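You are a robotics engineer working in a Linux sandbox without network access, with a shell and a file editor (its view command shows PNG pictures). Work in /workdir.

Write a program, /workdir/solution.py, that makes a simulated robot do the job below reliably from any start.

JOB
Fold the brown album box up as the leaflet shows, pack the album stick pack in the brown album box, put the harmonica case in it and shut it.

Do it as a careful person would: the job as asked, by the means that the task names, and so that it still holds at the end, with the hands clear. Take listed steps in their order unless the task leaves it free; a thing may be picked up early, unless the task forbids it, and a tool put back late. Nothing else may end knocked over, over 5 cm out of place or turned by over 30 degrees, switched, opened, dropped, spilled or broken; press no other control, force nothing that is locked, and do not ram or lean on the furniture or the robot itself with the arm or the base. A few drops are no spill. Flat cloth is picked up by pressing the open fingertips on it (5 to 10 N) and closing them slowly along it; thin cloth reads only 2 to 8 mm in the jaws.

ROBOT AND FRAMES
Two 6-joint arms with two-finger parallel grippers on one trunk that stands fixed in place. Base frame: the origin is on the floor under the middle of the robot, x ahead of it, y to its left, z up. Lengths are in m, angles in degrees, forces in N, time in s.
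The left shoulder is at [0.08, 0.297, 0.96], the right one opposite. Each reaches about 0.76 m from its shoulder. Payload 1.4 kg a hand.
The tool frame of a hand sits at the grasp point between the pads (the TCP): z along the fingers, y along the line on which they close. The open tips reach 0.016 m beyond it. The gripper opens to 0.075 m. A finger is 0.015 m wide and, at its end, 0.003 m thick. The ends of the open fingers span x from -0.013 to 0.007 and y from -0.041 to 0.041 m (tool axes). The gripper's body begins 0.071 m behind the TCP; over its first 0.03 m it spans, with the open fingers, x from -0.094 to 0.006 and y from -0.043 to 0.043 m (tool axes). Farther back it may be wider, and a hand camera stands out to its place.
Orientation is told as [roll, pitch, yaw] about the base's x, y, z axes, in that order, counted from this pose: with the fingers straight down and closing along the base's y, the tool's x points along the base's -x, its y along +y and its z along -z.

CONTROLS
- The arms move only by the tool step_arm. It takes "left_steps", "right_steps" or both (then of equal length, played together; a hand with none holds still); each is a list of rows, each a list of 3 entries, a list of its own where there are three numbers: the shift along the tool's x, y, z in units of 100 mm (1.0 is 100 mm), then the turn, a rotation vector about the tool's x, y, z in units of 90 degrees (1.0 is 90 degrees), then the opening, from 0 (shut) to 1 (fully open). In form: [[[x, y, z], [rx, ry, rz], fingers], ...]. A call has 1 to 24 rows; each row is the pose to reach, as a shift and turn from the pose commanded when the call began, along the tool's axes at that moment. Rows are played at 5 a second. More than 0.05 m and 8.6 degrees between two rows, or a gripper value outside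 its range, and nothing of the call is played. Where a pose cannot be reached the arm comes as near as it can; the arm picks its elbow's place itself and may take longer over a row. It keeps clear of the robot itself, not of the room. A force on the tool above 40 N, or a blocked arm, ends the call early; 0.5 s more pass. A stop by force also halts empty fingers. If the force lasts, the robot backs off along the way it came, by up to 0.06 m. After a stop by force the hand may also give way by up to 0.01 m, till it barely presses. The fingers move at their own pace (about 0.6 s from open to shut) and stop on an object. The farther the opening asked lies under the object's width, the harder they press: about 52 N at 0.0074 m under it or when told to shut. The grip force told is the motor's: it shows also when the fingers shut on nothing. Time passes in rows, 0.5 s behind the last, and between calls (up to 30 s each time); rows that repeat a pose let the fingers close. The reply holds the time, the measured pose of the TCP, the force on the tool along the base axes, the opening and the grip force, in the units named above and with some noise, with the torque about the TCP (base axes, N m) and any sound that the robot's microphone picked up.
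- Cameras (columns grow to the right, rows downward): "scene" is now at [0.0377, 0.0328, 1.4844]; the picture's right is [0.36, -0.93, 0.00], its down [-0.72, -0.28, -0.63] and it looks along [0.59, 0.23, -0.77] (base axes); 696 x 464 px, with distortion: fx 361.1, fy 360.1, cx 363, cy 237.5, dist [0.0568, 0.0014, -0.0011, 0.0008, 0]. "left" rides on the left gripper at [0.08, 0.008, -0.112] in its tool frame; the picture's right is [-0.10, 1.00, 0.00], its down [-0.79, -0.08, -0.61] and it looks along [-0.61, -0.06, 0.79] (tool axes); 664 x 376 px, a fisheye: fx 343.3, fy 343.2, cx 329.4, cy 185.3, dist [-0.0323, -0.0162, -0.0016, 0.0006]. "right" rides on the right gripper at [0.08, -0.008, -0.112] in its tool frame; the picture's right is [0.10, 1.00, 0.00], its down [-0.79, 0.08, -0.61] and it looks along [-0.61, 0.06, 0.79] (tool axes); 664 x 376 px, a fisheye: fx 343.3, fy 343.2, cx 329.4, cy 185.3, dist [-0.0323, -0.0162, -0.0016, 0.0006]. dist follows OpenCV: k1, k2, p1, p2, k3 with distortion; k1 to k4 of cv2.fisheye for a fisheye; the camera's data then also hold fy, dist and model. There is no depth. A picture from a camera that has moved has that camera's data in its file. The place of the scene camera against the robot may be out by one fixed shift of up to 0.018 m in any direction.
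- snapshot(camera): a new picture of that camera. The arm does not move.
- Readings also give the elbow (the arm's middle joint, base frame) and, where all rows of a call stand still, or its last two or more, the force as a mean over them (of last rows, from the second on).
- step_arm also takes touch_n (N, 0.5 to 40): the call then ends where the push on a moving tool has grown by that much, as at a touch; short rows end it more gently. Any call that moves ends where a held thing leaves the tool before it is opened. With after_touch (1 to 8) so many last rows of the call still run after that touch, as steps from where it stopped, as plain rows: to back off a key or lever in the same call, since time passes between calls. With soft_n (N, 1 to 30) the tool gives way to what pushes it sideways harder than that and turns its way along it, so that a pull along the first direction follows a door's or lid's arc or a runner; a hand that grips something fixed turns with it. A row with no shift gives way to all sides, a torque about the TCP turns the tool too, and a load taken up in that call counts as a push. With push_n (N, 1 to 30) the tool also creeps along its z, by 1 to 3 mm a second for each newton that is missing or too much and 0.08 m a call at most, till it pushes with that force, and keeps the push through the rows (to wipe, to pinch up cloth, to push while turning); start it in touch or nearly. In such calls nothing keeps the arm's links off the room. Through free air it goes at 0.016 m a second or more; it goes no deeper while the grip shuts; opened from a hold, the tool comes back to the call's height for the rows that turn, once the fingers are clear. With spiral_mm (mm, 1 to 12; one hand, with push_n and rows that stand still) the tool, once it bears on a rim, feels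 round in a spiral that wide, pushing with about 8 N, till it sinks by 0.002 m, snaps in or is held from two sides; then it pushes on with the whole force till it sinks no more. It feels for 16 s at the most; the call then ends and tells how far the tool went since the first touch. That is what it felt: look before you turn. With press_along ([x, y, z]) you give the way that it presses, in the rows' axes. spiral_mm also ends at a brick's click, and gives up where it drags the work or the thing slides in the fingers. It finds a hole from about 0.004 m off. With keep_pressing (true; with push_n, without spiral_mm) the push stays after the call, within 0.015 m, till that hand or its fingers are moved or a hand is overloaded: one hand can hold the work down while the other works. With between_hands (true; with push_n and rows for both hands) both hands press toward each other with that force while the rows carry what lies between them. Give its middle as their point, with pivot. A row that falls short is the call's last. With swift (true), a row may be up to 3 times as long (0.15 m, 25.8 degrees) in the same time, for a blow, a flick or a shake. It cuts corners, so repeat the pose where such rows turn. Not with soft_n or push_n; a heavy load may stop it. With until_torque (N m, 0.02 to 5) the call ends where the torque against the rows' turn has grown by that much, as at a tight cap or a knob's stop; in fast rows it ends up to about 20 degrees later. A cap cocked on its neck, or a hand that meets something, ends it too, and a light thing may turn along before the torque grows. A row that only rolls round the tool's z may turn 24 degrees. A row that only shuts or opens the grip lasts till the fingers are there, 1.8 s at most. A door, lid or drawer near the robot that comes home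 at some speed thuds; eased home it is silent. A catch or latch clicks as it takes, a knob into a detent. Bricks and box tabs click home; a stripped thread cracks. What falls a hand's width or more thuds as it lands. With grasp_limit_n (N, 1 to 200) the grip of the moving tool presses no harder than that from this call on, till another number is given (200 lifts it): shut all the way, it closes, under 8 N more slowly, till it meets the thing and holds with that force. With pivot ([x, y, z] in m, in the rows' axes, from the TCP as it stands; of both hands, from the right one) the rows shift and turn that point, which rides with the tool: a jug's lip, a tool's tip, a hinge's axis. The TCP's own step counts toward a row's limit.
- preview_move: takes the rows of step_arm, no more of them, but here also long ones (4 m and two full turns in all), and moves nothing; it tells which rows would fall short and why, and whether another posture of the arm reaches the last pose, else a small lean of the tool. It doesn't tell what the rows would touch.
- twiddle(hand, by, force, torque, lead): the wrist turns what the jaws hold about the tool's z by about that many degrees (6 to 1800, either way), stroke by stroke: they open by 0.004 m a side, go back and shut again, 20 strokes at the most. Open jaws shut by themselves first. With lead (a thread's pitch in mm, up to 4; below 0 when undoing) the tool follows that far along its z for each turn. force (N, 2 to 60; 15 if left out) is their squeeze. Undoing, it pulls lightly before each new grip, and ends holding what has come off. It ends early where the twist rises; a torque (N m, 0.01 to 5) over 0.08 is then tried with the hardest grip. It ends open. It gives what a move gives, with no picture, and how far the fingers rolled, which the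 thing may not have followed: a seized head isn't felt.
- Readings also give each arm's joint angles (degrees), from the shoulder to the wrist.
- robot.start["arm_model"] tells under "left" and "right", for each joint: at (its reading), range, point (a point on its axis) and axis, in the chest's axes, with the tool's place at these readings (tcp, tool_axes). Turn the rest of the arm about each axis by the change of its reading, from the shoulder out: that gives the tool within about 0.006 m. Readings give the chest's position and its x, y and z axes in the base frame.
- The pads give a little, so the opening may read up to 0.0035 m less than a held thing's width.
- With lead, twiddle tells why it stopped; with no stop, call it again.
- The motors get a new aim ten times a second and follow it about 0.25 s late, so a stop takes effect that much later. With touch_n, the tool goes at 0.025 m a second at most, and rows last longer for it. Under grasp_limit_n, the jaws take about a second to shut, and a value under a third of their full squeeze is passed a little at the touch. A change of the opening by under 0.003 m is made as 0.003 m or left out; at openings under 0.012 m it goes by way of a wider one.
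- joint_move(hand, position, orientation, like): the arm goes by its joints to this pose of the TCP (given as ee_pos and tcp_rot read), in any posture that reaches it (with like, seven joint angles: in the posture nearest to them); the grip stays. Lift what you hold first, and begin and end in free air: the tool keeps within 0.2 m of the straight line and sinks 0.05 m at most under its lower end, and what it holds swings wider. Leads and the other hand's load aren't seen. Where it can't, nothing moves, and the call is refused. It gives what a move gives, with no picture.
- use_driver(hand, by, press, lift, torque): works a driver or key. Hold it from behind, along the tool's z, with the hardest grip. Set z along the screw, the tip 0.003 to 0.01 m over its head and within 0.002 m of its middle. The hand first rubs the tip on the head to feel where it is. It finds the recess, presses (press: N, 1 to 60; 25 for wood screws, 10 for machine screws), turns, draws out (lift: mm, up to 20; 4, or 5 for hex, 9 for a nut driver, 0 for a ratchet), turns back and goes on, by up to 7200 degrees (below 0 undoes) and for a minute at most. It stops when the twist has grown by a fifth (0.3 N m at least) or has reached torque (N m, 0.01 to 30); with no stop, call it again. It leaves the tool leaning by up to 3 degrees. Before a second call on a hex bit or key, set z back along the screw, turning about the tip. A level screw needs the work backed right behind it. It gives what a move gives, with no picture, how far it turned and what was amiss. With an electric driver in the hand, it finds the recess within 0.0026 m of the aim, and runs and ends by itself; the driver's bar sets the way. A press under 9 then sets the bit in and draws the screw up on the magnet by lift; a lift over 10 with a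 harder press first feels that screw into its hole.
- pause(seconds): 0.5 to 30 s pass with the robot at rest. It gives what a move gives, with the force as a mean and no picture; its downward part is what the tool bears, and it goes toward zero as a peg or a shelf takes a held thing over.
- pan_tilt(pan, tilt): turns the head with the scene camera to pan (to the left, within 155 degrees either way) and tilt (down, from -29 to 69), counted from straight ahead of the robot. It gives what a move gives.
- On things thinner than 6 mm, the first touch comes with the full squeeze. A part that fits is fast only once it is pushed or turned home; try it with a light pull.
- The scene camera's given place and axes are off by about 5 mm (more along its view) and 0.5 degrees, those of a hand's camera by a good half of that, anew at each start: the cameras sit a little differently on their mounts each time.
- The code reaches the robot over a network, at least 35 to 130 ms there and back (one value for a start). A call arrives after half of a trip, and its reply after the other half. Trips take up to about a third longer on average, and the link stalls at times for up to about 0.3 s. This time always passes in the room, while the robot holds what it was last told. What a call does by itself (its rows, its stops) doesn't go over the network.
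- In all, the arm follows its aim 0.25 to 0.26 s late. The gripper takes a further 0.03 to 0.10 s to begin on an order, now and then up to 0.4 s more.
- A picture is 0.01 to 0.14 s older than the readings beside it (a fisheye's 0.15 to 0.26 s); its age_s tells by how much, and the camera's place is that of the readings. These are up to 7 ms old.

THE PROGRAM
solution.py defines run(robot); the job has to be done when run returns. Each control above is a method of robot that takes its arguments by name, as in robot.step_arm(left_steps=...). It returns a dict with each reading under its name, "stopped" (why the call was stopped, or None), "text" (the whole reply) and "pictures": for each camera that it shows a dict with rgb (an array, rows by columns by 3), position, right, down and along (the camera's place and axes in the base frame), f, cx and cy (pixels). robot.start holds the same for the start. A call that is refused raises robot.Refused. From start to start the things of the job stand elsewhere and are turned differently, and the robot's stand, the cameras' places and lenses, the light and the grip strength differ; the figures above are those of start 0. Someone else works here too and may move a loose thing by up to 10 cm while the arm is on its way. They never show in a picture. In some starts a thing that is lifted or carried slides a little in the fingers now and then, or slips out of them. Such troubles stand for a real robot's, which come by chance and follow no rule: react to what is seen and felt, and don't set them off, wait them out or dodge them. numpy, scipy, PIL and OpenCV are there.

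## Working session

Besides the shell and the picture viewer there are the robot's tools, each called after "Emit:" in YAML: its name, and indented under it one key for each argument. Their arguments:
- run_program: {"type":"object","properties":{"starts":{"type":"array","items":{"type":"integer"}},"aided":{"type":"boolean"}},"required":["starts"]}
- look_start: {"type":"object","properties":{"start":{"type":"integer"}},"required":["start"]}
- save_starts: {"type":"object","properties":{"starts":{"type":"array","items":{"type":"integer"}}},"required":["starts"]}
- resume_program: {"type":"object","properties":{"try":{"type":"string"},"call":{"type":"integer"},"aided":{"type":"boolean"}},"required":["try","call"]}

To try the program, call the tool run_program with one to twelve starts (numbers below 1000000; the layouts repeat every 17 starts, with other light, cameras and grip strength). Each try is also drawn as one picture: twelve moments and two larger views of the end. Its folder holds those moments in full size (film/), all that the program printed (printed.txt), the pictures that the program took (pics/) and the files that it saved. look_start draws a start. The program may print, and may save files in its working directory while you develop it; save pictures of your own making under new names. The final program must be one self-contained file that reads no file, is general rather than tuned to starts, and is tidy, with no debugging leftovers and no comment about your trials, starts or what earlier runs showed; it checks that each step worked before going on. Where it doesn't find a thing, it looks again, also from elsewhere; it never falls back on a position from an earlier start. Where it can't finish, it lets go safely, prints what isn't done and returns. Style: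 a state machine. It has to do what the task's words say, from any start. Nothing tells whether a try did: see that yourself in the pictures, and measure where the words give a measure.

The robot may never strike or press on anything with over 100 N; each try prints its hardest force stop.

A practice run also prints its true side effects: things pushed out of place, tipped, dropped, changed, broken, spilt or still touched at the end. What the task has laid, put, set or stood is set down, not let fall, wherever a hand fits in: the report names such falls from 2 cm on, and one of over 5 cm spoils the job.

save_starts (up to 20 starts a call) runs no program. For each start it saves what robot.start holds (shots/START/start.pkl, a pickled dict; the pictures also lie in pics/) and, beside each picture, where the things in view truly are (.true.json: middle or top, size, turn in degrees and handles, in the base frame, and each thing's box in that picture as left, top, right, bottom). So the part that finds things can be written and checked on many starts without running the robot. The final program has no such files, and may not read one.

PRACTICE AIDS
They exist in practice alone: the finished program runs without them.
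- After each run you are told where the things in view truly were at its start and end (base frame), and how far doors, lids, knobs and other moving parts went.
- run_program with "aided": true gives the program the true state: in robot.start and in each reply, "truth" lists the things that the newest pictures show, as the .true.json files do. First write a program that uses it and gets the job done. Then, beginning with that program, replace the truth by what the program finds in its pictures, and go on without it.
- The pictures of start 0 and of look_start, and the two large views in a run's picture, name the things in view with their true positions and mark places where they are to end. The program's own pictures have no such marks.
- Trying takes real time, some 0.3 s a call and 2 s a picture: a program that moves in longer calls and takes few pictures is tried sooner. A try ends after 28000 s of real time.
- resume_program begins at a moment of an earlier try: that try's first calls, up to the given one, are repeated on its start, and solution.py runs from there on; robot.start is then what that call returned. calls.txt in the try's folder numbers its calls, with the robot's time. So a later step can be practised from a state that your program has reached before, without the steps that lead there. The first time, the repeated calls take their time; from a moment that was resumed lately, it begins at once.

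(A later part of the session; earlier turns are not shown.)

```bash
cd /workdir/dev; cat src/70_job.py
```

```text
# ---------------------------------------------------------------- the job

EARS = ("front ear L", "front ear R", "back ear L", "back ear R")


class Job(Bench):
    """The states of the job. Each does one piece of work, looks at what came of it and names the next state."""

    # What is left to do in each state, and how often it may be entered.
    STATES = {
        "survey": ("find the blank and the items", 4),
        "calibrate": ("measure the hands against the blank", 1),
        "sides": ("fold the sides up", 18),
        "ears": ("turn the ears in", 14),
        "front": ("roll the front wall over the ears and lock it", 4),
        "pack": ("pack the items", 12),
        "fetch": ("draw an item nearer", 8),
        "wings": ("fold the lid's wings and flap", 18),
        "lid": ("bring the lid over", 3),
        "tuck": ("tuck the flap in and press the lid shut", 6),
        "check": ("make sure that the lid stays shut", 3),
    }

    def __init__(self, robot):
        super().__init__(robot)
        self.goals = {}         # how far each crease is to be overbent next time
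        self.ironed = dict.fromkeys(CREASES, 0)
        self.cast = None        # the arms that shut the lid, and their ways
        self.steps = {}
        flips, leans = (1, -1), (0, 10, -10, 20, -20)
        for crease in ("side L", "side R"):
            self.steps[crease] = Role(ROOT, Folder, [crease], (0, 25, -25), flips, leans)
        for crease in EARS:
            self.steps[crease] = Role(ROOT, EarTurner, [crease], flips, (0, 15, 30))
        self.steps["front"] = Relay(Role(["left"], Pitcher, *Pitcher.WAYS), Role(["left"], Presser, *Presser.WAYS),
                                    Role(["right"], Roller, *Roller.WAYS))
        for crease, along in (("wing R", -15), ("wing L", 15), ("flap", 0)):
            self.steps[crease] = Role(ROOT, Folder, [crease], [along], flips, leans)
        self.steps["lid"] = Duet(Role(["left"], Closer, *Closer.WAYS), Role(["right"], Tucker, *Tucker.WAYS))

    def ahead(self, step):
        """This step and the next few that are still to be done."""
        later = list(self.steps)[list(self.steps).index(step) + 1:]
        return [self.steps[name] for name in [step] + [n for n in later if n not in CREASES or self.angle(n) < 75][:6]]

    # -- finding things

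    def survey(self, attempt):
        for arm in self.arms.values():
            self.park(arm)
        self.rig.call("pan_tilt", pan=(20, 5, 35, 15)[attempt], tilt=(52, 48, 55, 42)[attempt])
        self.rig.call("pause", seconds=0.5)
        view, belief = self.rig.view("scene"), self.belief
        chart = Chart(WORKSPACE, 0.75, 0.005)
        blank = Chart((0, 0), 0.37, 0.005).fill(CARD.slabs(CARD.frames((0, 0, 0), {})), 0.02)
        footing, _ = chart.search(chart.warp(belief.camera(view)[0], view.card), blank, 180)
        belief.reset(belief.part["box"], [*footing.place[:2] * 1000, footing.turn], (30, 30, 5))
        x, cov, share = belief.fit_card(view, belief.x, (5, 3, 3))
        if share < 0.55:
            return "survey"
        belief.x, belief.cov = x, cov
        self.overview = view
        return "calibrate" if self.map_table() else "survey"

    def map_table(self):
        """Reads the table, the leaflet and the items from the head's picture."""
        camera, items = self.belief.camera(self.overview)[0], packing_list()
        table, leaflet = find_table_and_leaflet(self.overview, camera, self.belief.frames())
        if table is None or not all(item.find(self.overview, camera, table) for item in items):
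            return False
        self.site, self.loose = Site(table, leaflet), items
        return True

    def calibrate(self, attempt):
        for hand in ("right", "left"):
            arm, seen = self.call_on(hand), 0
            for place, lean, roll, bank in (((-10, 30, 150), 10, 0, 0), ((-30, -20, 110), 20, 70, 10),
                                            ((-20, 60, 120), 0, -70, -10), ((-10, -40, 90), 30, -20, 0)):
                at = on_card(self.belief.frames(), *place)
                away = (at - ROOT[hand]) * (1, 1, 0)
                at += unit(away) * (np.clip(np.linalg.norm(away), 0.3, 0.47) - np.linalg.norm(away))
                pose = Pose(at, rot(unit(away) * bank) @ facing(bearing(away), lean, roll), FULL_OPEN)
                if self.site.room(hand, [pose])[0] > 5:
                    self.travel(arm, pose)
                    view = self.rig.view(hand)
                    if not seen:
                        self.belief.fit_fingers(view)
                    seen += locate(self.belief, view, span=0.06, turn=8)
            if not seen:
                raise Trouble(f"the {hand} hand's camera does not find the blank")
        self.belief.reset(self.belief.part["jitter"], 0, Belief.JITTER)
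        self.map_table()
        self.planner, self.overview = Planner(self.site, self.belief.box), None
        return "sides"

    def sight(self, item, arm, pose):
        """Measures an item with a hand's camera; tells whether it lay where it was thought to."""
        before = item.footing
        self.travel(arm, pose)
        for name in (arm.hand, "scene"):
            view = self.rig.view(name)
            if item.find(view, self.belief.camera(view)[0], self.site.table):
                item.footing = Footing(item.footing.place, before.turn + wrap(item.footing.turn - before.turn, 180))
                return name != "scene" and np.linalg.norm(item.footing.place - before.place) < 0.02 \
                    and abs(item.footing.turn - before.turn) < 12
            self.park(arm)
        for pan, tilt in ((-10, 45), (40, 55), (10, 62)):
            self.rig.call("pan_tilt", pan=pan, tilt=tilt)
            self.rig.call("pause", seconds=0.5)
            view = self.rig.view("scene")
            if item.find(view, self.belief.camera(view)[0], self.site.table):
                return False
        raise Trouble(f"the {item.name} is not to be seen")

    # -- folding

    def fold(self, crease, overbend):
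        """Gives a short panel the one stroke that suits how far up it stands."""
        (arm, way), = self.make_room(self.ahead(crease))
        stroke, angle = self.get_ready(arm, Folder, way), self.angle(crease)
        under = [stroke.toe((stroke.length + 8, up), stroke.scooping_tilt(angle), 50) for up in (0, 50)]
        if angle >= 42:
            goal = stroke.iron(arm, angle, self.goals.get(crease, overbend))
            self.touched(**{crease: (angle - 8, 75, 110)})
        elif stroke.edge_height(angle) > 12 and self.site.room(arm.hand, under)[0] > 2:
            stroke.scoop(arm, angle)
            self.touched(**{crease: (0, 54, 75)})
        else:
            stroke.lift(arm, angle)
            self.touched(**{crease: (0, angle + 12, 55)})
        self.get_ready(arm, Folder, way)
        if angle >= 42:
            self.goals[crease] = min(goal + np.clip(1.6 * (88 - self.angle(crease)), 4, 12), 172)
        self.ironed[crease] += angle >= 65

    def stands(self, crease, least):
        """Whether a panel is far enough up; a little less will do for each time that it has been gone over."""
        return self.angle(crease) >= least - 3 * self.ironed[crease]

    def sides(self, attempt):
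        low = [side for side in ("side L", "side R") if not self.stands(side, 84)]
        if not low:
            return "ears"
        self.fold(max(low, key=lambda side: (self.angle(side) > 8, self.steps[side].best(self.site, [self.belief.box])[0])),
                  145)
        return "sides"

    def ears(self, attempt):
        for crease in EARS:
            least, overbend = (79, 148) if crease.startswith("front") else (83, 158)
            if self.angle(crease) < least and self.goals.get(crease, 0) < 180:
                if crease.startswith("back") and self.angle("front") < 45 and self.route_for(self.ahead(crease))[1] < 6:
                    continue        # there is room for this ear only once the front is folded
                (arm, way), = self.make_room(self.ahead(crease))
                self.look(arm, EarTurner(self.belief.frames(), *way).vantage(self.angle(crease)))
                goal = min(self.goals.get(crease, overbend), 166)
                EarTurner(self.belief.frames(), *way).swing(arm, self.angle(crease), goal)
                self.touched(**{crease: (0, 85, 110)})
                self.look(arm, EarTurner(self.belief.frames(), *way).vantage(85))
                self.goals[crease] = self.goals.get(crease, overbend) + 9 * (self.angle(crease) > 65)
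                return "ears"
        return "front" if self.angle("front") < 45 else "pack"

    def front(self, attempt):
        (holder, grip), (arm, way) = self.make_room(self.ahead("front"))
        self.park(holder)
        roller = self.get_ready(arm, Roller, way)
        self.travel(arm, roller.pose((170, 170), 0, -30, 0))
        hold, roller = self.get_ready(holder, Pitcher, grip), Roller(self.belief.frames(), *way)
        hold.take(holder)
        planned = roller.origin
        roller.raise_wall(arm, holder, hold)
        roller.roll(arm)
        roller.clamp(arm)
        hold.origin = holder.here().at - (hold.pose(0).at - hold.origin)
        hold.leave(holder)
        self.belief.reset(self.belief.part["box"], self.belief.box + (roller.origin - planned) * (1000, 1000, 0), (5, 5, 3))
        for crease, angle in (("front", 90), ("top", 86), ("inner", 94), ("side L", 89), ("side R", 90),
                              *((ear, 90) for ear in EARS[:2])):
            self.belief.reset(self.belief.slot(crease), angle, 2)
        presser = Presser(self.belief.frames(), *self.steps["front"].sequel(self.site, self.belief.box, ("right", way)))
        self.travel(holder, presser.pose(45))
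        roller.lock(arm, holder, presser)
        self.touched(front=(40, 90, 92), back=(0, 8, 20))
        self.park(holder)
        self.get_ready(arm, Roller, way)
        if self.rig.clicks < 2 or self.angle("front") < 82:
            raise Trouble("the front wall's tabs are not home")
        return "ears"

    # -- packing

    def grasps(self, item, hand, lean):
        """The room that a hand with this lean has at an item, and the footing from which it has the most."""
        packer, rated = Packer(self.belief.frames(), item, 0, lean), []
        for turn in (0, 180):
            footing = Footing(item.footing.place, item.footing.turn + turn)
            low = packer.pose(footing, 0, 16)
            rated.append((min(self.site.room(hand, [low, packer.pose(footing, 60, 16), packer.vantage(footing)])[0],
                              self.leeway(low.tcp, low.R, low.width, item) + 4), footing))
        return max(rated, key=lambda r: r[0])

    def pack(self, attempt):
        if not self.loose:
            return "wings"
        item = self.loose[0]
        role = Role(ROOT, Packer, [item], *Packer.WAYS)
        role.strokes = {cast: packer for cast, packer in role.strokes.items()
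                        if self.grasps(item, cast[0][0], packer.lean)[0] > 6}
        if not role.strokes or self.planner.chart(role).max() < 6:
            return "fetch"
        (arm, way), = self.make_room([role] + self.ahead("wing R"))
        packer = self.get_ready(arm, Packer, way)
        item.footing = self.grasps(item, arm.hand, packer.lean)[1]
        if not self.sight(item, arm, packer.vantage(item.footing)):
            return "pack"
        self.watcher = None
        if packer.take(arm) and packer.carry(arm, self.obstacles(item)):
            item.footing = packer.berth
        packer.release(arm)
        self.sight(item, arm, packer.vantage(item.footing))
        corners = abs((item.corners() - on_card(self.belief.frames(), 0, 0, 0)) @ self.belief.frames()[0][0]) * 1000
        if (corners.max(0)[:2] < (86, 68)).all():
            self.loose.remove(item)
        self.touched()
        return "pack"

    def fetch(self, attempt):
        item = self.loose[0]
        rated = []
        for hand, (lean, roll) in product(ROOT, Puller.WAYS):
            puller, start = Puller(hand, item, lean, roll), item.footing.place
            low = puller.pose(start, press=4)
            room = min(self.site.room(hand, [low, puller.pose(start, 35)])[0], self.leeway(low.tcp, low.R, 0, item))
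            if room > 2:
                goal, worth = self.clear_spot(puller)
                rated.append((worth + 6 * min(room, 10) - lean / 4, puller, goal))
        if not rated:
            raise Trouble(f"the {item.name} is out of reach")
        _, puller, goal = max(rated, key=lambda r: r[0])
        arm, start = self.call_on(puller.hand), item.footing.place
        outlook = ROOT[arm.hand] + unit((start - ROOT[arm.hand]) * (1, 1, 0)) * min(
            np.linalg.norm((start - ROOT[arm.hand])[:2]) - 0.04, 0.56)
        pose = Pose((*outlook[:2], TABLE + 0.11), facing(bearing(start - ROOT[arm.hand]), 25), FULL_OPEN)
        if self.sight(item, arm, pose):
            self.travel(arm, puller.pose(item.footing.place, 35))
            puller.draw(arm, goal)
            item.footing = Footing(goal, item.footing.turn)
            self.sight(item, arm, Pose(goal + EZ * 0.11, facing(bearing(goal - ROOT[arm.hand]), 10), FULL_OPEN))
        return "pack"

    def clear_spot(self, puller):
        """The best place to which an item can be drawn, and its worth."""
        item, root, things = puller.item, ROOT[puller.hand], self.obstacles(puller.item)[:, :2]
        start, rim = item.footing.place, item.top()[::2] - item.footing.place
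        goals = start + [(*polar(r, a), 0) for r in np.arange(0.04, 0.3, 0.025) for a in range(0, 360, 15)]
        reach, apart = np.linalg.norm((goals - root)[:, :2], axis=1), cKDTree(things)
        clear = apart.query((np.linspace(start, goals, 9)[:, :, None] + rim)[..., :2])[0].min(-1)
        clear = np.minimum(clear, self.site.clearance(np.linspace(start, goals, 9)) - 0.06)
        worth = 1000 * (np.minimum(clear[-1], 0.045) * 3 + np.minimum(self.site.inside_edge(goals), 0.1) * 2
                        - np.maximum(abs(reach - 0.41) - 0.05, 0) - np.linalg.norm(goals - start, axis=1) / 10)
        worth -= 1000 * ((clear.min(0) < np.minimum(clear[0] - 0.003, 0.015)) | (self.site.inside_edge(goals) < 0.05))
        for i in np.argsort(-worth)[:40]:
            if self.site.room(puller.hand, [puller.pose(goals[i], up) for up in (0, 50)])[0] > 4:
                return goals[i], worth[i]
        return start, -1000

    # -- shutting

    def wings(self, attempt):
        for crease, least in (("wing R", 42), ("wing L", 42), ("flap", 38), ("wing L", 88), ("wing R", 88)):
            if not self.stands(crease, least):
                self.fold(crease, 164)
                return "wings"
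        return "lid"

    def lid_angles(self):
        return [self.angle(crease) for crease in ("back", "lid", "flap")]

    def watch_lid(self, total, flap):
        """Measures the lid, which should stand at about these angles, from where the tucking hand is."""
        arm, way = self.cast[1]
        self.belief.reset(self.belief.slot("back"), 89, 1.5)
        self.touched(lid=(total - 103, total - 89, total - 75), flap=flap)
        if not self.glance(arm):
            arm.glide(Tucker(self.belief.frames(), *way).aside(0.03))
            self.glance(arm)
        return Tucker(self.belief.frames(), *way)

    def lid(self, attempt):
        (closer, reach), (arm, way) = self.cast = self.make_room(self.ahead("lid"))
        self.park(closer)
        tucker, start = self.get_ready(arm, Tucker, way), self.lid_angles()[:2]
        lid = self.get_ready(closer, Closer, reach) if sum(start) < 35 else Closer(self.belief.frames(), *reach)
        self.travel(closer, lid.entry(*start))
        arm.glide(tucker.hold(40), tucker.hold(10))
        arm.glide(tucker.hold(press=14), speed=0.02)
        taken = arm.here().at
        lid.sweep(closer, *start)
        lid.origin = lid.origin + (arm.here().at - taken) * (1, 1, 0)
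        if not lid.settle(closer):
            lid.leave(closer)
            self.let_go()
            return "check"
        arm.glide(tucker.hold(press=2), tucker.pose((15, 66), 0, -40, 0), tucker.pose((45, 85), 0, -45, 0), tucker.aside())
        return "tuck"

    def tuck(self, attempt):
        (closer, reach), (arm, _) = self.cast
        for _ in range(2):
            tucker = self.watch_lid(Closer.AJAR, (30, min(self.angle("flap"), 60), 75))
            lid, (back, fold, flap) = Closer(self.belief.frames(), *reach), self.lid_angles()
            if self.unsure:
                break
            lid.bear(closer, back + fold)
            for _ in range(2):
                self.rig.follow({closer: lid.astride(lid.AJAR)}, 0.012)
                closer.lead = closer.lead * EZ
            if abs(back + fold - lid.AJAR) < 5:
                break
        if not self.unsure:
            tucker.bend(arm, closer, back, lid.AJAR, flap)
            tucker = self.watch_lid(156, (85, 95, 105))
            tucker.lower(arm, closer)
            tucker.press(arm)
            if not self.is_shut(self.rig.view(arm.hand), ((88, 60, 55),)):
                return "tuck"
        lid.leave(closer)
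        self.let_go()
        return "check"

    def is_shut(self, view, other_ways):
        """Whether the lid is down, rather than standing in one of these other ways."""
        self.touched()
        guesses = [dict(back=(back - 12, back, min(back + 12, 91)), lid=(lid - 15, lid, lid + 15), flap=(15, flap, 95))
                   for back, lid, flap in ((89, 85, 87), *other_ways)]
        if not any(best_guess(self.belief, view, guesses, *search) for search in ((0.03, 4), (0.14, 32))):
            raise Trouble("the box is not found as it should be")
        return sum(self.lid_angles()[:2]) > 172

    def check(self, attempt):
        self.rig.call("pause", seconds=10)
        sprung = ((89, 55, 55), (62, 52, 55), (40, 60, 55), (50, 20, 55), (25, 15, 55), (5, 15, 55))
        return "done" if self.is_shut(self.rig.view("scene"), sprung) else "lid"

    def let_go(self):
        """Opens both hands where they are, and takes them up and away."""
        for arm in self.arms.values():
            here, arm.lead = arm.here(), np.zeros(3)
            loose = here.but(width=min(here.width + 0.02, FULL_OPEN))
            arm.glide(loose, dwell=3, grasp_limit_n=200)
            arm.glide(loose.but(at=here.at + EZ * max(0, TABLE + 0.1 - here.at[2])))
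        for arm in self.arms.values():
            self.park(arm)

    def work(self, state="survey"):
        entered = dict.fromkeys(self.STATES, 0)
        try:
            while state != "done":
                if entered[state] == self.STATES[state][1]:
                    raise Trouble("it did not come right in several tries")
                entered[state] += 1
                state = getattr(self, state)(entered[state] - 1)
            print("The box is folded, packed and shut.")
        except (Trouble, self.rig.robot.Refused) as trouble:
            left = [task for task, _ in list(self.STATES.values())[list(self.STATES).index(state):]]
            print(f"Stopped, as {trouble}. Not done: {'; '.join(left)}.")
            self.let_go()


def run(robot):
    Job(robot).work()
```

```bash
cd /workdir/dev; cat src/50_strokes.py; cat dbg.py
```

```text
# ---------------------------------------------------------------- strokes that fold the card

WIDE = FULL_OPEN * 1000
LENGTH = {"side": 49.2, "wing": 42.2, "flap": 43.3, "front": 48.9, "back": 48.9}


def on_card(frames, x, y, z):
    """The place of a point that is given in mm from the middle of the box's base."""
    return frames[1][0] + frames[0][0] @ (x, y, z) / 1000


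class Straddle:
    """A hand set across a crease; places are (out, up) in mm from the middle of the crease."""

    def __init__(self, frames, crease, along, flip, lean):
        self.crease, self.along, self.flip = crease, along, flip
        self.length, self.cost = LENGTH[crease.split()[0]], abs(lean) / 3
        _, point, out, _ = PANELS[crease]
        self.out = frames[0][0] @ (*out, 0)
        self.axis = np.cross(self.out, EZ)
        self.origin = on_card(frames, *point, THICK / 2) + self.axis * along / 1000
        self.upright = rot(self.out * lean) @ np.array([-flip * self.axis, flip * self.out, -EZ]).T
        self.corner = -0.0055 * np.sign(self.upright[2, 0].round(2))

    def pose(self, place, aside, tilt, gap, press=0, inward=0, twist=0, squeeze=0):
        """The point of the fingers' end that lies `aside` mm outward of their middle is at `place`."""
        return Pose(self.origin + (self.out * place[0] + EZ * place[1]) / 1000, rot(self.axis * tilt) @ self.upright,
                    gap / 1000, (self.corner, self.flip * aside / 1000, TIP_Z), -EZ * press - self.out * inward,
                    -self.axis * twist, max(gap - squeeze, 0) / 1000)

    def measure(self, arm, aside=0):
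        """The place where such a point of the fingers' end is now."""
        at = arm.here(self.pose((0, 0), aside, 0, 0).point).at - self.origin
        return np.array([at @ self.out, at[2]]) * 1000


class Folder(Straddle):
    """Folds a short panel: the inner finger holds the card down and the outer one works the free edge."""

    PRESS = 17

    def __init__(self, frames, crease, along, flip, lean=0):
        super().__init__(frames, crease, along, flip, lean)
        self.low, self.top = (-4.5, 28) if crease.startswith("side") else (-20, 32)      # the range of the tilt
        R, offset = (part[NAMES.index(PANELS[crease][0])] for part in frames)
        self.afloat = offset + R @ frames[0][0].T @ (self.origin - frames[1][0])     # the crease, when not pressed
        self.slope = np.arcsin((R @ frames[0][0].T @ self.out)[2]) / RAD
        self.cost += abs(along) / 8 if crease.startswith("side") else 0

    @property
    def outline(self):
        return [self.vantage(), self.toe((self.length, 55), self.low, 60),
                self.toe((self.length + 8, 0), self.low, 60, press=3), self.heel(24, -2.3, WIDE, press=self.PRESS),
                self.heel(24, self.top - 6, 70, press=self.PRESS), self.heel(38, self.top, 35, press=self.PRESS)]

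    def vantage(self):
        return self.pose((-20, 72 + (self.afloat[2] - self.origin[2]) * 1000), 0, 0, WIDE)

    def edge(self, angle):
        """The lower corner of the panel's free edge."""
        return polar(self.length, angle) + polar(THICK / 2, angle - 90)

    def edge_height(self, angle):
        return (self.afloat[2] - TABLE) * 1000 + self.edge(angle + self.slope)[1]

    def heel(self, depth, tilt, gap, up=0, **loads):
        """The inner finger stands `depth` mm inside the crease."""
        return self.pose((-depth - 3, 1.5 + up), -gap / 2 - 3, tilt, gap, **loads)

    def toe(self, place, tilt, gap, **loads):
        """The outer fingertip is at `place`."""
        return self.pose(place, gap / 2, tilt, gap, **loads)

    def lift(self, arm, angle):
        """Pinches the edge of a panel that lies low against the inner finger, and rocks the hand back on that."""
        reach = self.edge(angle)[0]
        arm.glide(self.toe((reach + 7, 45), -4.5, WIDE), self.toe((reach + 7, 5), -4.5, WIDE))
        arm.glide(self.toe((reach + 7, -1.5), -4.5, WIDE, press=2.5),
                  self.toe((reach - 2, -1.5), -4.5, WIDE, press=2, inward=1), speed=0.02)
        now = self.measure(arm, WIDE / 2)[0]
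        self.origin = self.origin + self.out * min(0, now - reach) / 1000
        depth = WIDE - max(now, reach)
        x, z = self.edge(np.arange(angle, 80.0)) + [[depth + 3], [-1.5]]
        overlap = max(0.0, z[0] + 3)
        spans = np.sqrt(x * x + z * z - overlap ** 2)
        tilts = (np.arctan2(z, x) - np.arctan2(overlap, spans)) / RAD

        def pose(tilt, twist=0.0):
            late = np.clip((tilt - 10) / 18, 0, 1)
            return self.heel(depth, tilt, np.interp(tilt, tilts, spans), press=25 - 7 * late, inward=5 - 4 * late,
                             twist=twist, squeeze=np.interp(tilt, (-2.3, 8, 26), (11, 13, 14)))

        arm.glide(self.heel(depth, -3.5, WIDE, press=3, twist=0.12),
                  self.heel(depth, -2.6, WIDE, press=25, inward=5, twist=0.22))
        arm.glide(pose(-2.6, 0.22), dwell=2, grasp_limit_n=21 if angle < 5 else 16)
        arm.glide(pose(1.5), spin=5)
        arm.glide(pose(6), pose(10), spin=15)
        arm.glide(*[pose(tilt) for tilt in np.linspace(10, self.top, 5)[1:]], spin=25)
        arm.glide(self.heel(depth, self.top, WIDE, press=6), grasp_limit_n=200)
        arm.glide(self.heel(depth, 0, WIDE, press=1), self.heel(depth, 0, WIDE, 50))

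    def scooping_tilt(self, angle):
        return float(np.clip(angle + self.slope - 30 + min((self.afloat[2] - self.origin[2]) * 1000, 8), -22, 0))

    def scoop(self, arm, angle, top=20):
        """Gets the outer finger under the raised edge, closes on the panel and turns it up."""
        height, room, first = (self.afloat[2] - self.origin[2]) * 1000, self.edge_height(angle), self.scooping_tilt(angle)
        self.origin, angle = self.afloat, angle + self.slope
        bite = min((self.length + 4) * sin(angle - first), (room - 1) / cos(first))
        press = 3 if bite * cos(first) > room - 3 else 0

        def pose(a, tilt, spare=0, up=0, **loads):
            sunk = np.clip(self.edge(a)[1] - self.edge(angle)[1], 0, height) - np.interp(a, (65, 100), (0, height + 5))
            gap = (bite * cos(a - tilt) + THICK) / sin(a - tilt)
            return self.toe(self.edge(a) + (spare, -sunk) + polar(up - bite, tilt + 90), tilt, gap + spare, **loads)

        arm.glide(pose(angle, first, 8, 50), pose(angle, first, 8, 8))
        arm.glide(pose(angle, first, 8, press=press), speed=0.03)
        arm.glide(pose(angle, first, press=press), speed=0.02, grasp_limit_n=200)
        for part in np.split(np.linspace(angle, 90 + top, 25)[1:], 4):
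            arm.glide(*[pose(a, max(first, a - 90), squeeze=6, press=press * 0.7) for a in part], speed=0.03)
        rest = self.edge(0.5 * (90 + top))[0]
        back = [self.pose(polar(self.length - bite, 90 + t) + (0, 5), 0, t, 3, squeeze=3) for t in (top / 2, 0, -11)]
        arm.glide(*back, self.toe((rest + 8, 30), -11, 45), self.toe((rest + 12, 64), 0, 55), speed=0.04)

    def iron(self, arm, angle, goal):
        """Folds a half raised panel far over and keeps it there, so that it springs back to upright."""
        depth = min(WIDE - self.edge(angle)[0] - 7, self.length + 6)
        arm.glide(self.heel(depth, -2.3, WIDE, 45), self.heel(depth, -2.3, WIDE, 8))
        arm.glide(self.heel(depth, -2.3, WIDE, press=3), speed=0.02)
        depth = -self.measure(arm, -WIDE / 2 - 3)[0] - 3
        foot = np.array([-depth - 3, 1.5])
        if depth * cos(self.top) < self.length:
            goal = min(goal, 88 + self.top + np.arcsin(depth * cos(self.top) / self.length) / RAD)
        arm.glide(self.heel(depth, -2.3, WIDE, press=self.PRESS),
                  self.heel(depth, -2.3, depth + self.edge(angle)[0] + 3, press=self.PRESS),
                  grasp_limit_n=8 if angle < 70 else 9.5)
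        way = []
        for a in np.append(np.arange(angle, goal - 2, 4), goal):
            tilt = np.clip(max((a - angle) * 0.4, (a - 65) * 0.65) - 1, 0, self.top)
            x, z = self.edge(a) - foot
            span = x * cos(tilt) + z * sin(tilt)
            if a > 90 + tilt:
                tilt = min(tilt, bearing(self.edge(a) * (1 - 9 / self.length) - foot))
                span = ((depth + 3) * sin(a) + 1.5 * cos(a) + 1.5) / sin(a - tilt)
            way.append(self.heel(depth, tilt, span - 3, press=self.PRESS, squeeze=1))
        for k in range(0, len(way), 8):
            arm.glide(*way[k:k + 8])
        arm.rig.call("pause", seconds=6)
        arm.glide(*[self.heel(depth, tilt, gap, press=10) for gap in np.linspace(span - 3, WIDE, 5)[1:]],
                  self.heel(depth, 0, WIDE, press=2), self.heel(depth, 0, WIDE, 66), grasp_limit_n=200)
        return goal


class EarTurner:
    """Takes an ear from above and swings it about its upright crease."""

    def __init__(self, frames, crease, flip, first):
        parent, point, out, _ = PANELS[crease]
        R, offset = (part[NAMES.index(parent)] for part in frames)
        self.out = R @ (*out, 0)
        self.axis = np.cross(self.out, R[:, 2])
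        self.up = self.axis * np.sign(self.axis[2])
        self.origin = offset + R @ (np.sign(point[0]) * 127, point[1], THICK / 2) / 1000
        self.flip, self.first, self.cost = flip, first, first / 4

    @property
    def outline(self):
        return [self.vantage(0), self.pose(85, 30, 45), self.pose(0, 45, 0, self.first)] + [
            self.pose(a, 3) for a in np.linspace(self.first, 156, 5)]

    def vantage(self, angle):
        return self.pose(angle, WIDE, 55, max(angle, self.first))

    def pose(self, angle, gap, up=0, turn=None, squeeze=0, press=0):
        out = rot(self.axis * angle) @ self.out
        x = rot(self.axis * (angle if turn is None else turn)) @ self.out * self.flip
        return Pose(self.origin + (out * (40 + 5 * self.flip) + self.up * up) / 1000,
                    np.array([x, np.cross(-self.up, x), -self.up]).T, gap / 1000, push=-EZ * press,
                    aim=max(gap - squeeze, 0) / 1000)

    def swing(self, arm, angle, goal):
        first = max(angle, self.first)
        arm.glide(self.pose(angle, 40, 35, first), self.pose(angle, 40, 0, first), dwell=1)
        arm.glide(self.pose((angle + first) / 2, 20, 0, first), self.pose(first, 3, squeeze=3),
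                  dwell=2, speed=0.03, grasp_limit_n=200)
        arm.glide(*[self.pose(a, 3, squeeze=3, press=3) for a in np.linspace(first, goal, int((goal - first) / 7.5) + 2)])
        arm.rig.call("pause", seconds=6)
        rest = goal * 0.57
        arm.glide(*[self.pose(a, 3, squeeze=3, press=3) for a in np.linspace(goal, rest, 10)[1:]])
        arm.glide(self.pose(rest, 30), self.pose(rest, 30), self.pose(rest, 30, 45))


class WallHolder:
    """Holds a side wall from above, to slide the box or to pitch it about its back crease."""

    WAYS = ((28, -20), (1, -1), range(-20, 30, 5))

    def __init__(self, frames, side, y, flip, lean):
        R, offset = (part[NAMES.index(side)] for part in frames)
        self.R, self.origin = frames[0][0], frames[1][0]
        self.point = (offset + R @ (np.sign(PANELS[side][1][0]) * 0.125, y / 1000, 0.0015) - self.origin) @ self.R * 1000
        self.axes = rot(-EX * lean) @ np.array([-flip * EY, -flip * EX, -EZ]).T
        self.cost = abs(lean) / 5

    @property
    def outline(self):
        return [self.pose(0, WIDE, 55), self.pose(0)]

    def pose(self, pitch, gap=3, up=0, press=0):
        hinge, turn = np.array([0, HALF_Y, THICK / 2]), rot(-EX * pitch)
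        at = hinge + turn @ (self.point + EZ * up - hinge)
        return Pose(self.origin + self.R @ at / 1000, self.R @ turn @ self.axes, gap / 1000, push=-EZ * press,
                    aim=0 if gap <= 3 else None)

    def take(self, arm):
        arm.glide(self.pose(0, 32, 40), self.pose(0, 32), dwell=1)
        arm.glide(self.pose(0), dwell=4, grasp_limit_n=200)

    def leave(self, arm):
        arm.glide(self.pose(0, 28), dwell=2)
        arm.glide(self.pose(0, 28, 55))

# ---- development helpers
import json, pickle, os, time, sys, io, base64, zlib, traceback
np.set_printoptions(precision=1, suppress=True, linewidth=220)
LOG = open('log.txt', 'w') if os.path.exists('solution.py') and not os.path.exists('dev') else None
OPT = dict(stop=None, mirror=False, save=True)
CKS = {}
def P(*a): print(*a, file=LOG, flush=True)
TN = {'left side':'side L','right side':'side R','left front ear':'front ear L','right front ear':'front ear R','left back ear':'back ear L','right back ear':'back ear R','front wall':'front','wall top':'top','inner wall':'inner','back wall':'back','lid':'lid','lid flap':'flap','left lid wing':'wing L','right lid wing':'wing R'}
def things(tr):
    if not tr: return {}
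    tr = tr['things'] if isinstance(tr, dict) else tr
    return {t['name'].replace('brown album box', '').strip() or 'box': t for t in tr}
def short(n): return ''.join(w[0] for w in n.split()) if ' ' in n else n
PIV = {'lid flap': (0, 283.7), 'wall top': (0, -130.6), 'front wall': (0, -81.7), 'back wall': (0, 81.7), 'lid': (0, 130.6), 'left side': (-96.6, 0), 'right side': (96.6, 0)}
def truepose(T):
    ks = [k for k in PIV if k in T and k in D.get('fresh', T) and 'box' in D.get('fresh', T) and abs(T[k]['pivot'][2] - 0.7415) < 0.0016]
    A = np.array([(0, 0)] + [PIV[k] for k in ks]) @ [1, 1j]; Bq = np.array([T['box']['centre'][:2]] + [T[k]['pivot'][:2] for k in ks]) @ [1e3, 1e3j]
    z = ((Bq - Bq.mean()) * np.conj(A - A.mean())).sum() + 6000 * np.exp(1j * T['box']['yaw'] * RAD); z /= abs(z); c = Bq.mean() - z * A.mean()
    return np.array([c.real, c.imag, np.angle(z) / RAD])
def tangles(T): return {TN[k]: t['now'] for k, t in T.items() if k in TN}
def bstate(b): return ' '.join('%s=%.0f' % (short(k), a) for k, a in b.angles().items() if abs(a) > 0.7) + ' box%s' % b.box
def overlay(b, view, sc=1, x=None):
    im = cv2.resize(view.picture['rgb'][:, :, ::-1], None, fx=sc, fy=sc, interpolation=cv2.INTER_CUBIC); cam = b.camera(view, x)[0]
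    m = cv2.resize(view.blind.astype(np.uint8), None, fx=sc, fy=sc); cv2.drawContours(im, cv2.findContours(m, cv2.RETR_LIST, cv2.CHAIN_APPROX_NONE)[0], -1, (255, 0, 0), 1)
    for f, seek, image, col in ((CARD.contours, step_along, view.brown, (0, 0, 255)), (CARD.rims, ridge_along, view.flutes, (0, 255, 0))):
        _, px, nm = f(b.frames(x), cam)
        if not len(px): continue
        sh, ok = seek(image, view.blind, px, nm, 3, 0.05)
        for p, good, bl in zip(px, ok & (abs(sh) < 1.2), sample(view.blind, px)):
            if not bl: cv2.circle(im, tuple(np.round(((p+.5)*sc-.5)*16).astype(int)), 12, col if good else (255, 255, 255) if col[2] else (255, 255, 0), -1, cv2.LINE_AA, 4)
    return im if view.name == 'scene' else cv2.rotate(im, cv2.ROTATE_180)
D = dict(n=0, T={}, shown={}, bad=0, rig=None, box=None, share=0)
def caller():
    f = sys._getframe(2); names = []; me = arm = None
    while f:
        n = f.f_code.co_name
        if n not in ('call', 'play', 'move', 'glide', 'follow', '_counted', 'view', '<listcomp>', 'work', 'run', 'wrapped') and not (n == 'swing' and isinstance(f.f_locals.get('self'), Arm)):
            if not names: me, arm = f.f_locals.get('self'), f.f_locals.get('arm')
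            names.append(n)
        f = f.f_back
    return names[0] if names else '', me, arm
_call = Rig.call
def _counted(self, control, **k):
    D['rig'] = self; D['n'] += 1; r = _call(self, control, **k); T = things(r.get('truth')); D['T'].update(T); D['fresh'] = T
    D['pending'] = (D['n'], control, caller(), [h for h in ROOT if h + '_steps' in k], r)
    if control != 'step_arm': flush(self)
    return r
def flush(self):
    if not D.get('pending'): return
    n, control, (name, me, arm), hands, r = D.pop('pending'); s = ''; T = D['fresh']
    for h in hands:
        a = self.arms[h]; w = a.width; s += ' ' + h[0].upper()
        if isinstance(me, Straddle) and (a is arm): s += ' B(%.0f,%.0f) A(%.0f,%.0f) th%.0f' % (*me.measure(a, -w * 500), *me.measure(a, w * 500), rotvec(a.tool()[1] @ me.upright.T) @ me.axis)
        elif name not in ('travel',): F = self.belief.frames(); s += ' (%.0f,%.0f,%.0f)' % tuple((a.here().at - F[1][0]) @ F[0][0] * 1e3)
        s += ' w%.0f' % (w * 1e3) + (' g%.0f' % r[h + '_grip_force'] if r[h + '_grip_force'] > 2 else '')
    if name in OPT.get('forces', ()): s += ' F%.0f,%.0f' % (r['left_contact_force'][2], r['right_contact_force'][2])
    for k, v in sorted(tangles(T).items()):
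        if k in OPT.get('fine', ()): s += ' %s=%.1f' % (short(k), v)
        elif abs(v - D['shown'].get(k, 0)) > 1.9: s += ' %s=%.0f' % (short(k), v); D['shown'][k] = v
    if 'box' in T:
        c = np.array([*np.array(T['box']['centre']) * 1e3, T['box']['yaw'], T['box']['tilt']])
        if D['box'] is None or abs(c - D['box']).max() > 1.9: s += ' box(%.0f,%.0f,%.0f' % (c[0], c[1], c[3]) + (',t%.0f)' % c[4] if c[4] > 1 else ')'); D['box'] = c
    if r['stopped']: s += ' STOP ' + ('left-tool' if 'held thing' in r['stopped'] else r['stopped'][:80])
    for l in r['text'].split('\n'):
        if 'out of reach' in l or 'heard' in l: s += ' !' + l.replace('out of reach, approached as far as the arm can', 'OOR')[:110]; D['bad'] += 'reach' in l
    if s or control not in ('snapshot', 'pause'): P('%d %s%s' % (n, name if control == 'step_arm' else control, s))
    if D['bad'] > 12: raise SystemExit
Rig.call = _counted
_play = Rig.play
def _flushed(self, plans, **o):
    try: return _play(self, plans, **o)
    finally: flush(self)
_counted0 = _counted
def _counted(self, control, **k):
    if D.get('pending'): flush(self)
    return _counted0(self, control, **k)
_flushed.__code__ = _flushed.__code__.replace(co_name='play'); Rig.play = _flushed; Rig.call = _counted
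_adopt = Belief.adopt
def _adopted(self, fit): D['share'] = fit.merit; D['fit'] = fit; return _adopt(self, fit)
Belief.adopt = _adopted
_guess = best_guess
def best_guess(belief, view, guesses, span, turn):
    dump_view(view, 'g', x=belief.x.copy(), cov=belief.cov.copy(), mount=belief.mount, guesses=guesses, span=span, turn=turn)
    ok = _guess(belief, view, guesses, span, turn); A = belief.angles()
    P('%d GUESS %s %s %.2f' % (D['n'], view.name[0], 'ok' if ok else 'FAIL', D['share']), ' '.join('%s=%.0f/%.0f' % (short(k), A[k], tangles(D['T']).get(k, -99)) for k in guesses[0]), belief.box); return ok
def dump_view(view, name, **k):
    if OPT['save']: pickle.dump(dict(name=view.name, pic={**view.picture, 'rgb': cv2.imencode('.png', view.picture['rgb'])[1]}, arms=view.arms, T=dict(D['T']), fresh=list(D['fresh']), **k), open('%s%04d.pkl' % (name, D['n']), 'wb'))
_locate = locate
def locate(belief, view, unsure=None, span=0.03, turn=4):
    dump_view(view, 'v', x=belief.x.copy(), cov=belief.cov.copy(), mount=belief.mount, unsure=dict(unsure or {}), span=span, turn=turn); t0 = time.process_time()
    ok = _locate(belief, view, unsure, span, turn); T = D['T']; s = ''; A = belief.angles()
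    if 'box' in T: s = 'dbox%s%s' % (belief.box - truepose(T), '' if 'box' in D.get('fresh', T) else '?'); s += ''.join(' %s=%.0f/%.0f' % (short(k), A[k], v) for k, v in tangles(T).items() if abs(A[k] - v) > 2.9 or k in (unsure or {}))
    else: s = bstate(belief)
    P('%d LOOK %s %s %.2f %s' % (D['n'], view.name[0], 'ok' if ok else 'FAIL', D['share'], s))
    if OPT['mirror'] and 'box' in T:
        for k, v in tangles(T).items():
            if abs(A[k] - v) > 2.5 or not ok: belief.reset(belief.slot(k), v, 1)
        if ok and abs(belief.box - truepose(T) - D.setdefault('off', belief.box - truepose(T))).max() < 9: D['off'] = belief.box - truepose(T)
        elif 'off' in D: belief.reset(belief.part['box'], truepose(T) + D['off'], (1.5, 1.5, .5)); P('  box mirrored'); return True
    return ok
_find = Item.find
def _item_find(self, view, camera, table):
    ok = _find(self, view, camera, table); t = D['T'].get(self.name); b = D['rig'].belief
    if view.name != 'scene': dump_view(view, 'i', x=b.x.copy(), cov=b.cov.copy(), mount=b.mount, item=self.name, table=(table.place, table.turn))
    P('%d ITEM %s %s %s' % (D['n'], self.name[:5], view.name[0], 'no' if not ok else '%s %.0f' % (self.footing.place[:2] * 1e3, self.footing.turn)), 'true %s %.0f' % (np.array(t['centre']) * 1e3, t['yaw']) if t else '')
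    return ok
Item.find = _item_find
_room = Bench.make_room
def _make_room(self, steps):
    t0 = time.process_time(); r = _room(self, steps); P('ROOM', [(a.hand[0], *[getattr(x, 'name', x) for x in w]) for a, w in r], "'%.0f')" % steps[0].best(self.site, [self.belief.box])[0], self.belief.box); return r
Bench.make_room = _make_room
_place = Planner.route
def _placed(self, *a):
    t0 = time.process_time(); r = _place(self, *a); P('PLACE', a[1], '->', r[0][-1], len(r[0]), '%.0f' % r[1], 'cpu %.0f' % (time.process_time() - t0)); return r
Planner.route = _placed
class Saver(pickle.Pickler):
    def persistent_id(self, o):
        if isinstance(o, type) and globals().get(o.__name__) is o: return o.__name__
        if o is D['rig'].robot: return 'ROBOT'
        if o is D['rig'].reply: return 'REPLY'
        if isinstance(o, np.ndarray) and o.size > 2000 and len(o) != len(D['rig'].belief.x): return 'NONE'
def checkpoint(job, state):
    if getattr(job, 'overview', None) is not None: return
    f = io.BytesIO(); Saver(f).dump((job, state, {k: D[k] for k in ('n', 'shown', 'box', 'T')}, D.get('off'))); open('ck%04d.bin' % D['n'], 'wb').write(pickle.dumps((job.rig.reply['time'], job.rig.reply['left_ee_pos'], zlib.compress(f.getvalue()))))
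def wrap_state(name):
    method = getattr(Job, name)
    def wrapped(self, attempt):
        if name == OPT['stop']: P('STOPPED before', name); raise SystemExit
        if self.planner: checkpoint(self, name)
        P('== %s %d call %d t=%.0f %s' % (name, attempt, D['n'], self.rig.reply['time'], ' '.join('%s=%.0f' % (short(k), v) for k, v in sorted(tangles(D['T']).items()) if abs(v) > 1.5) if not attempt else ''))
        try: return method(self, attempt)
        except Trouble as t: P('TROUBLE', t); raise
    setattr(Job, name, wrapped)
for _n in Job.STATES: wrap_state(_n)
def run(robot):
    key = sorted(CKS, key=lambda k: abs(k[0] - robot.start['time']) + 300 * abs(k[1] - robot.start['left_ee_pos'][0])) if robot.start['time'] > 1 else []
    if key: P('resumed', key[0], robot.start['time'], robot.start['left_ee_pos'][0])
    try:
        if not key: job = Job(robot); D['rig'] = job.rig; D['T'].update(things(robot.start.get('truth'))); job.work()
        else:
            class Loader(pickle.Unpickler):
                def persistent_load(self, k): return robot if k == 'ROBOT' else robot.start if k == 'REPLY' else None if k == 'NONE' else globals()[k]
            old, state, d, off = Loader(io.BytesIO(zlib.decompress(base64.b64decode(CKS[key[0]])))).load(); D.update(d, rig=old.rig)
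            if off is not None: D['off'] = off
            job = Job.__new__(Job); _init = Bench.__init__; Bench.__init__ = lambda *a: None; job.__init__(robot); Bench.__init__ = _init
            vars(job).update({k: v for k, v in vars(old).items() if k != 'steps'}); job.planner = Planner(job.site, job.belief.box); [vars(a).setdefault('doubt', 1.0) for a in job.arms.values()]; job.work(state)
        P('END t=%.0f' % job.rig.reply['time'], ' '.join('%s=%.0f' % (short(k), v) for k, v in sorted(tangles(D['T']).items())))
    except SystemExit: P('EXIT')
    except Exception: P(traceback.format_exc()[-900:]); print('exception')
```

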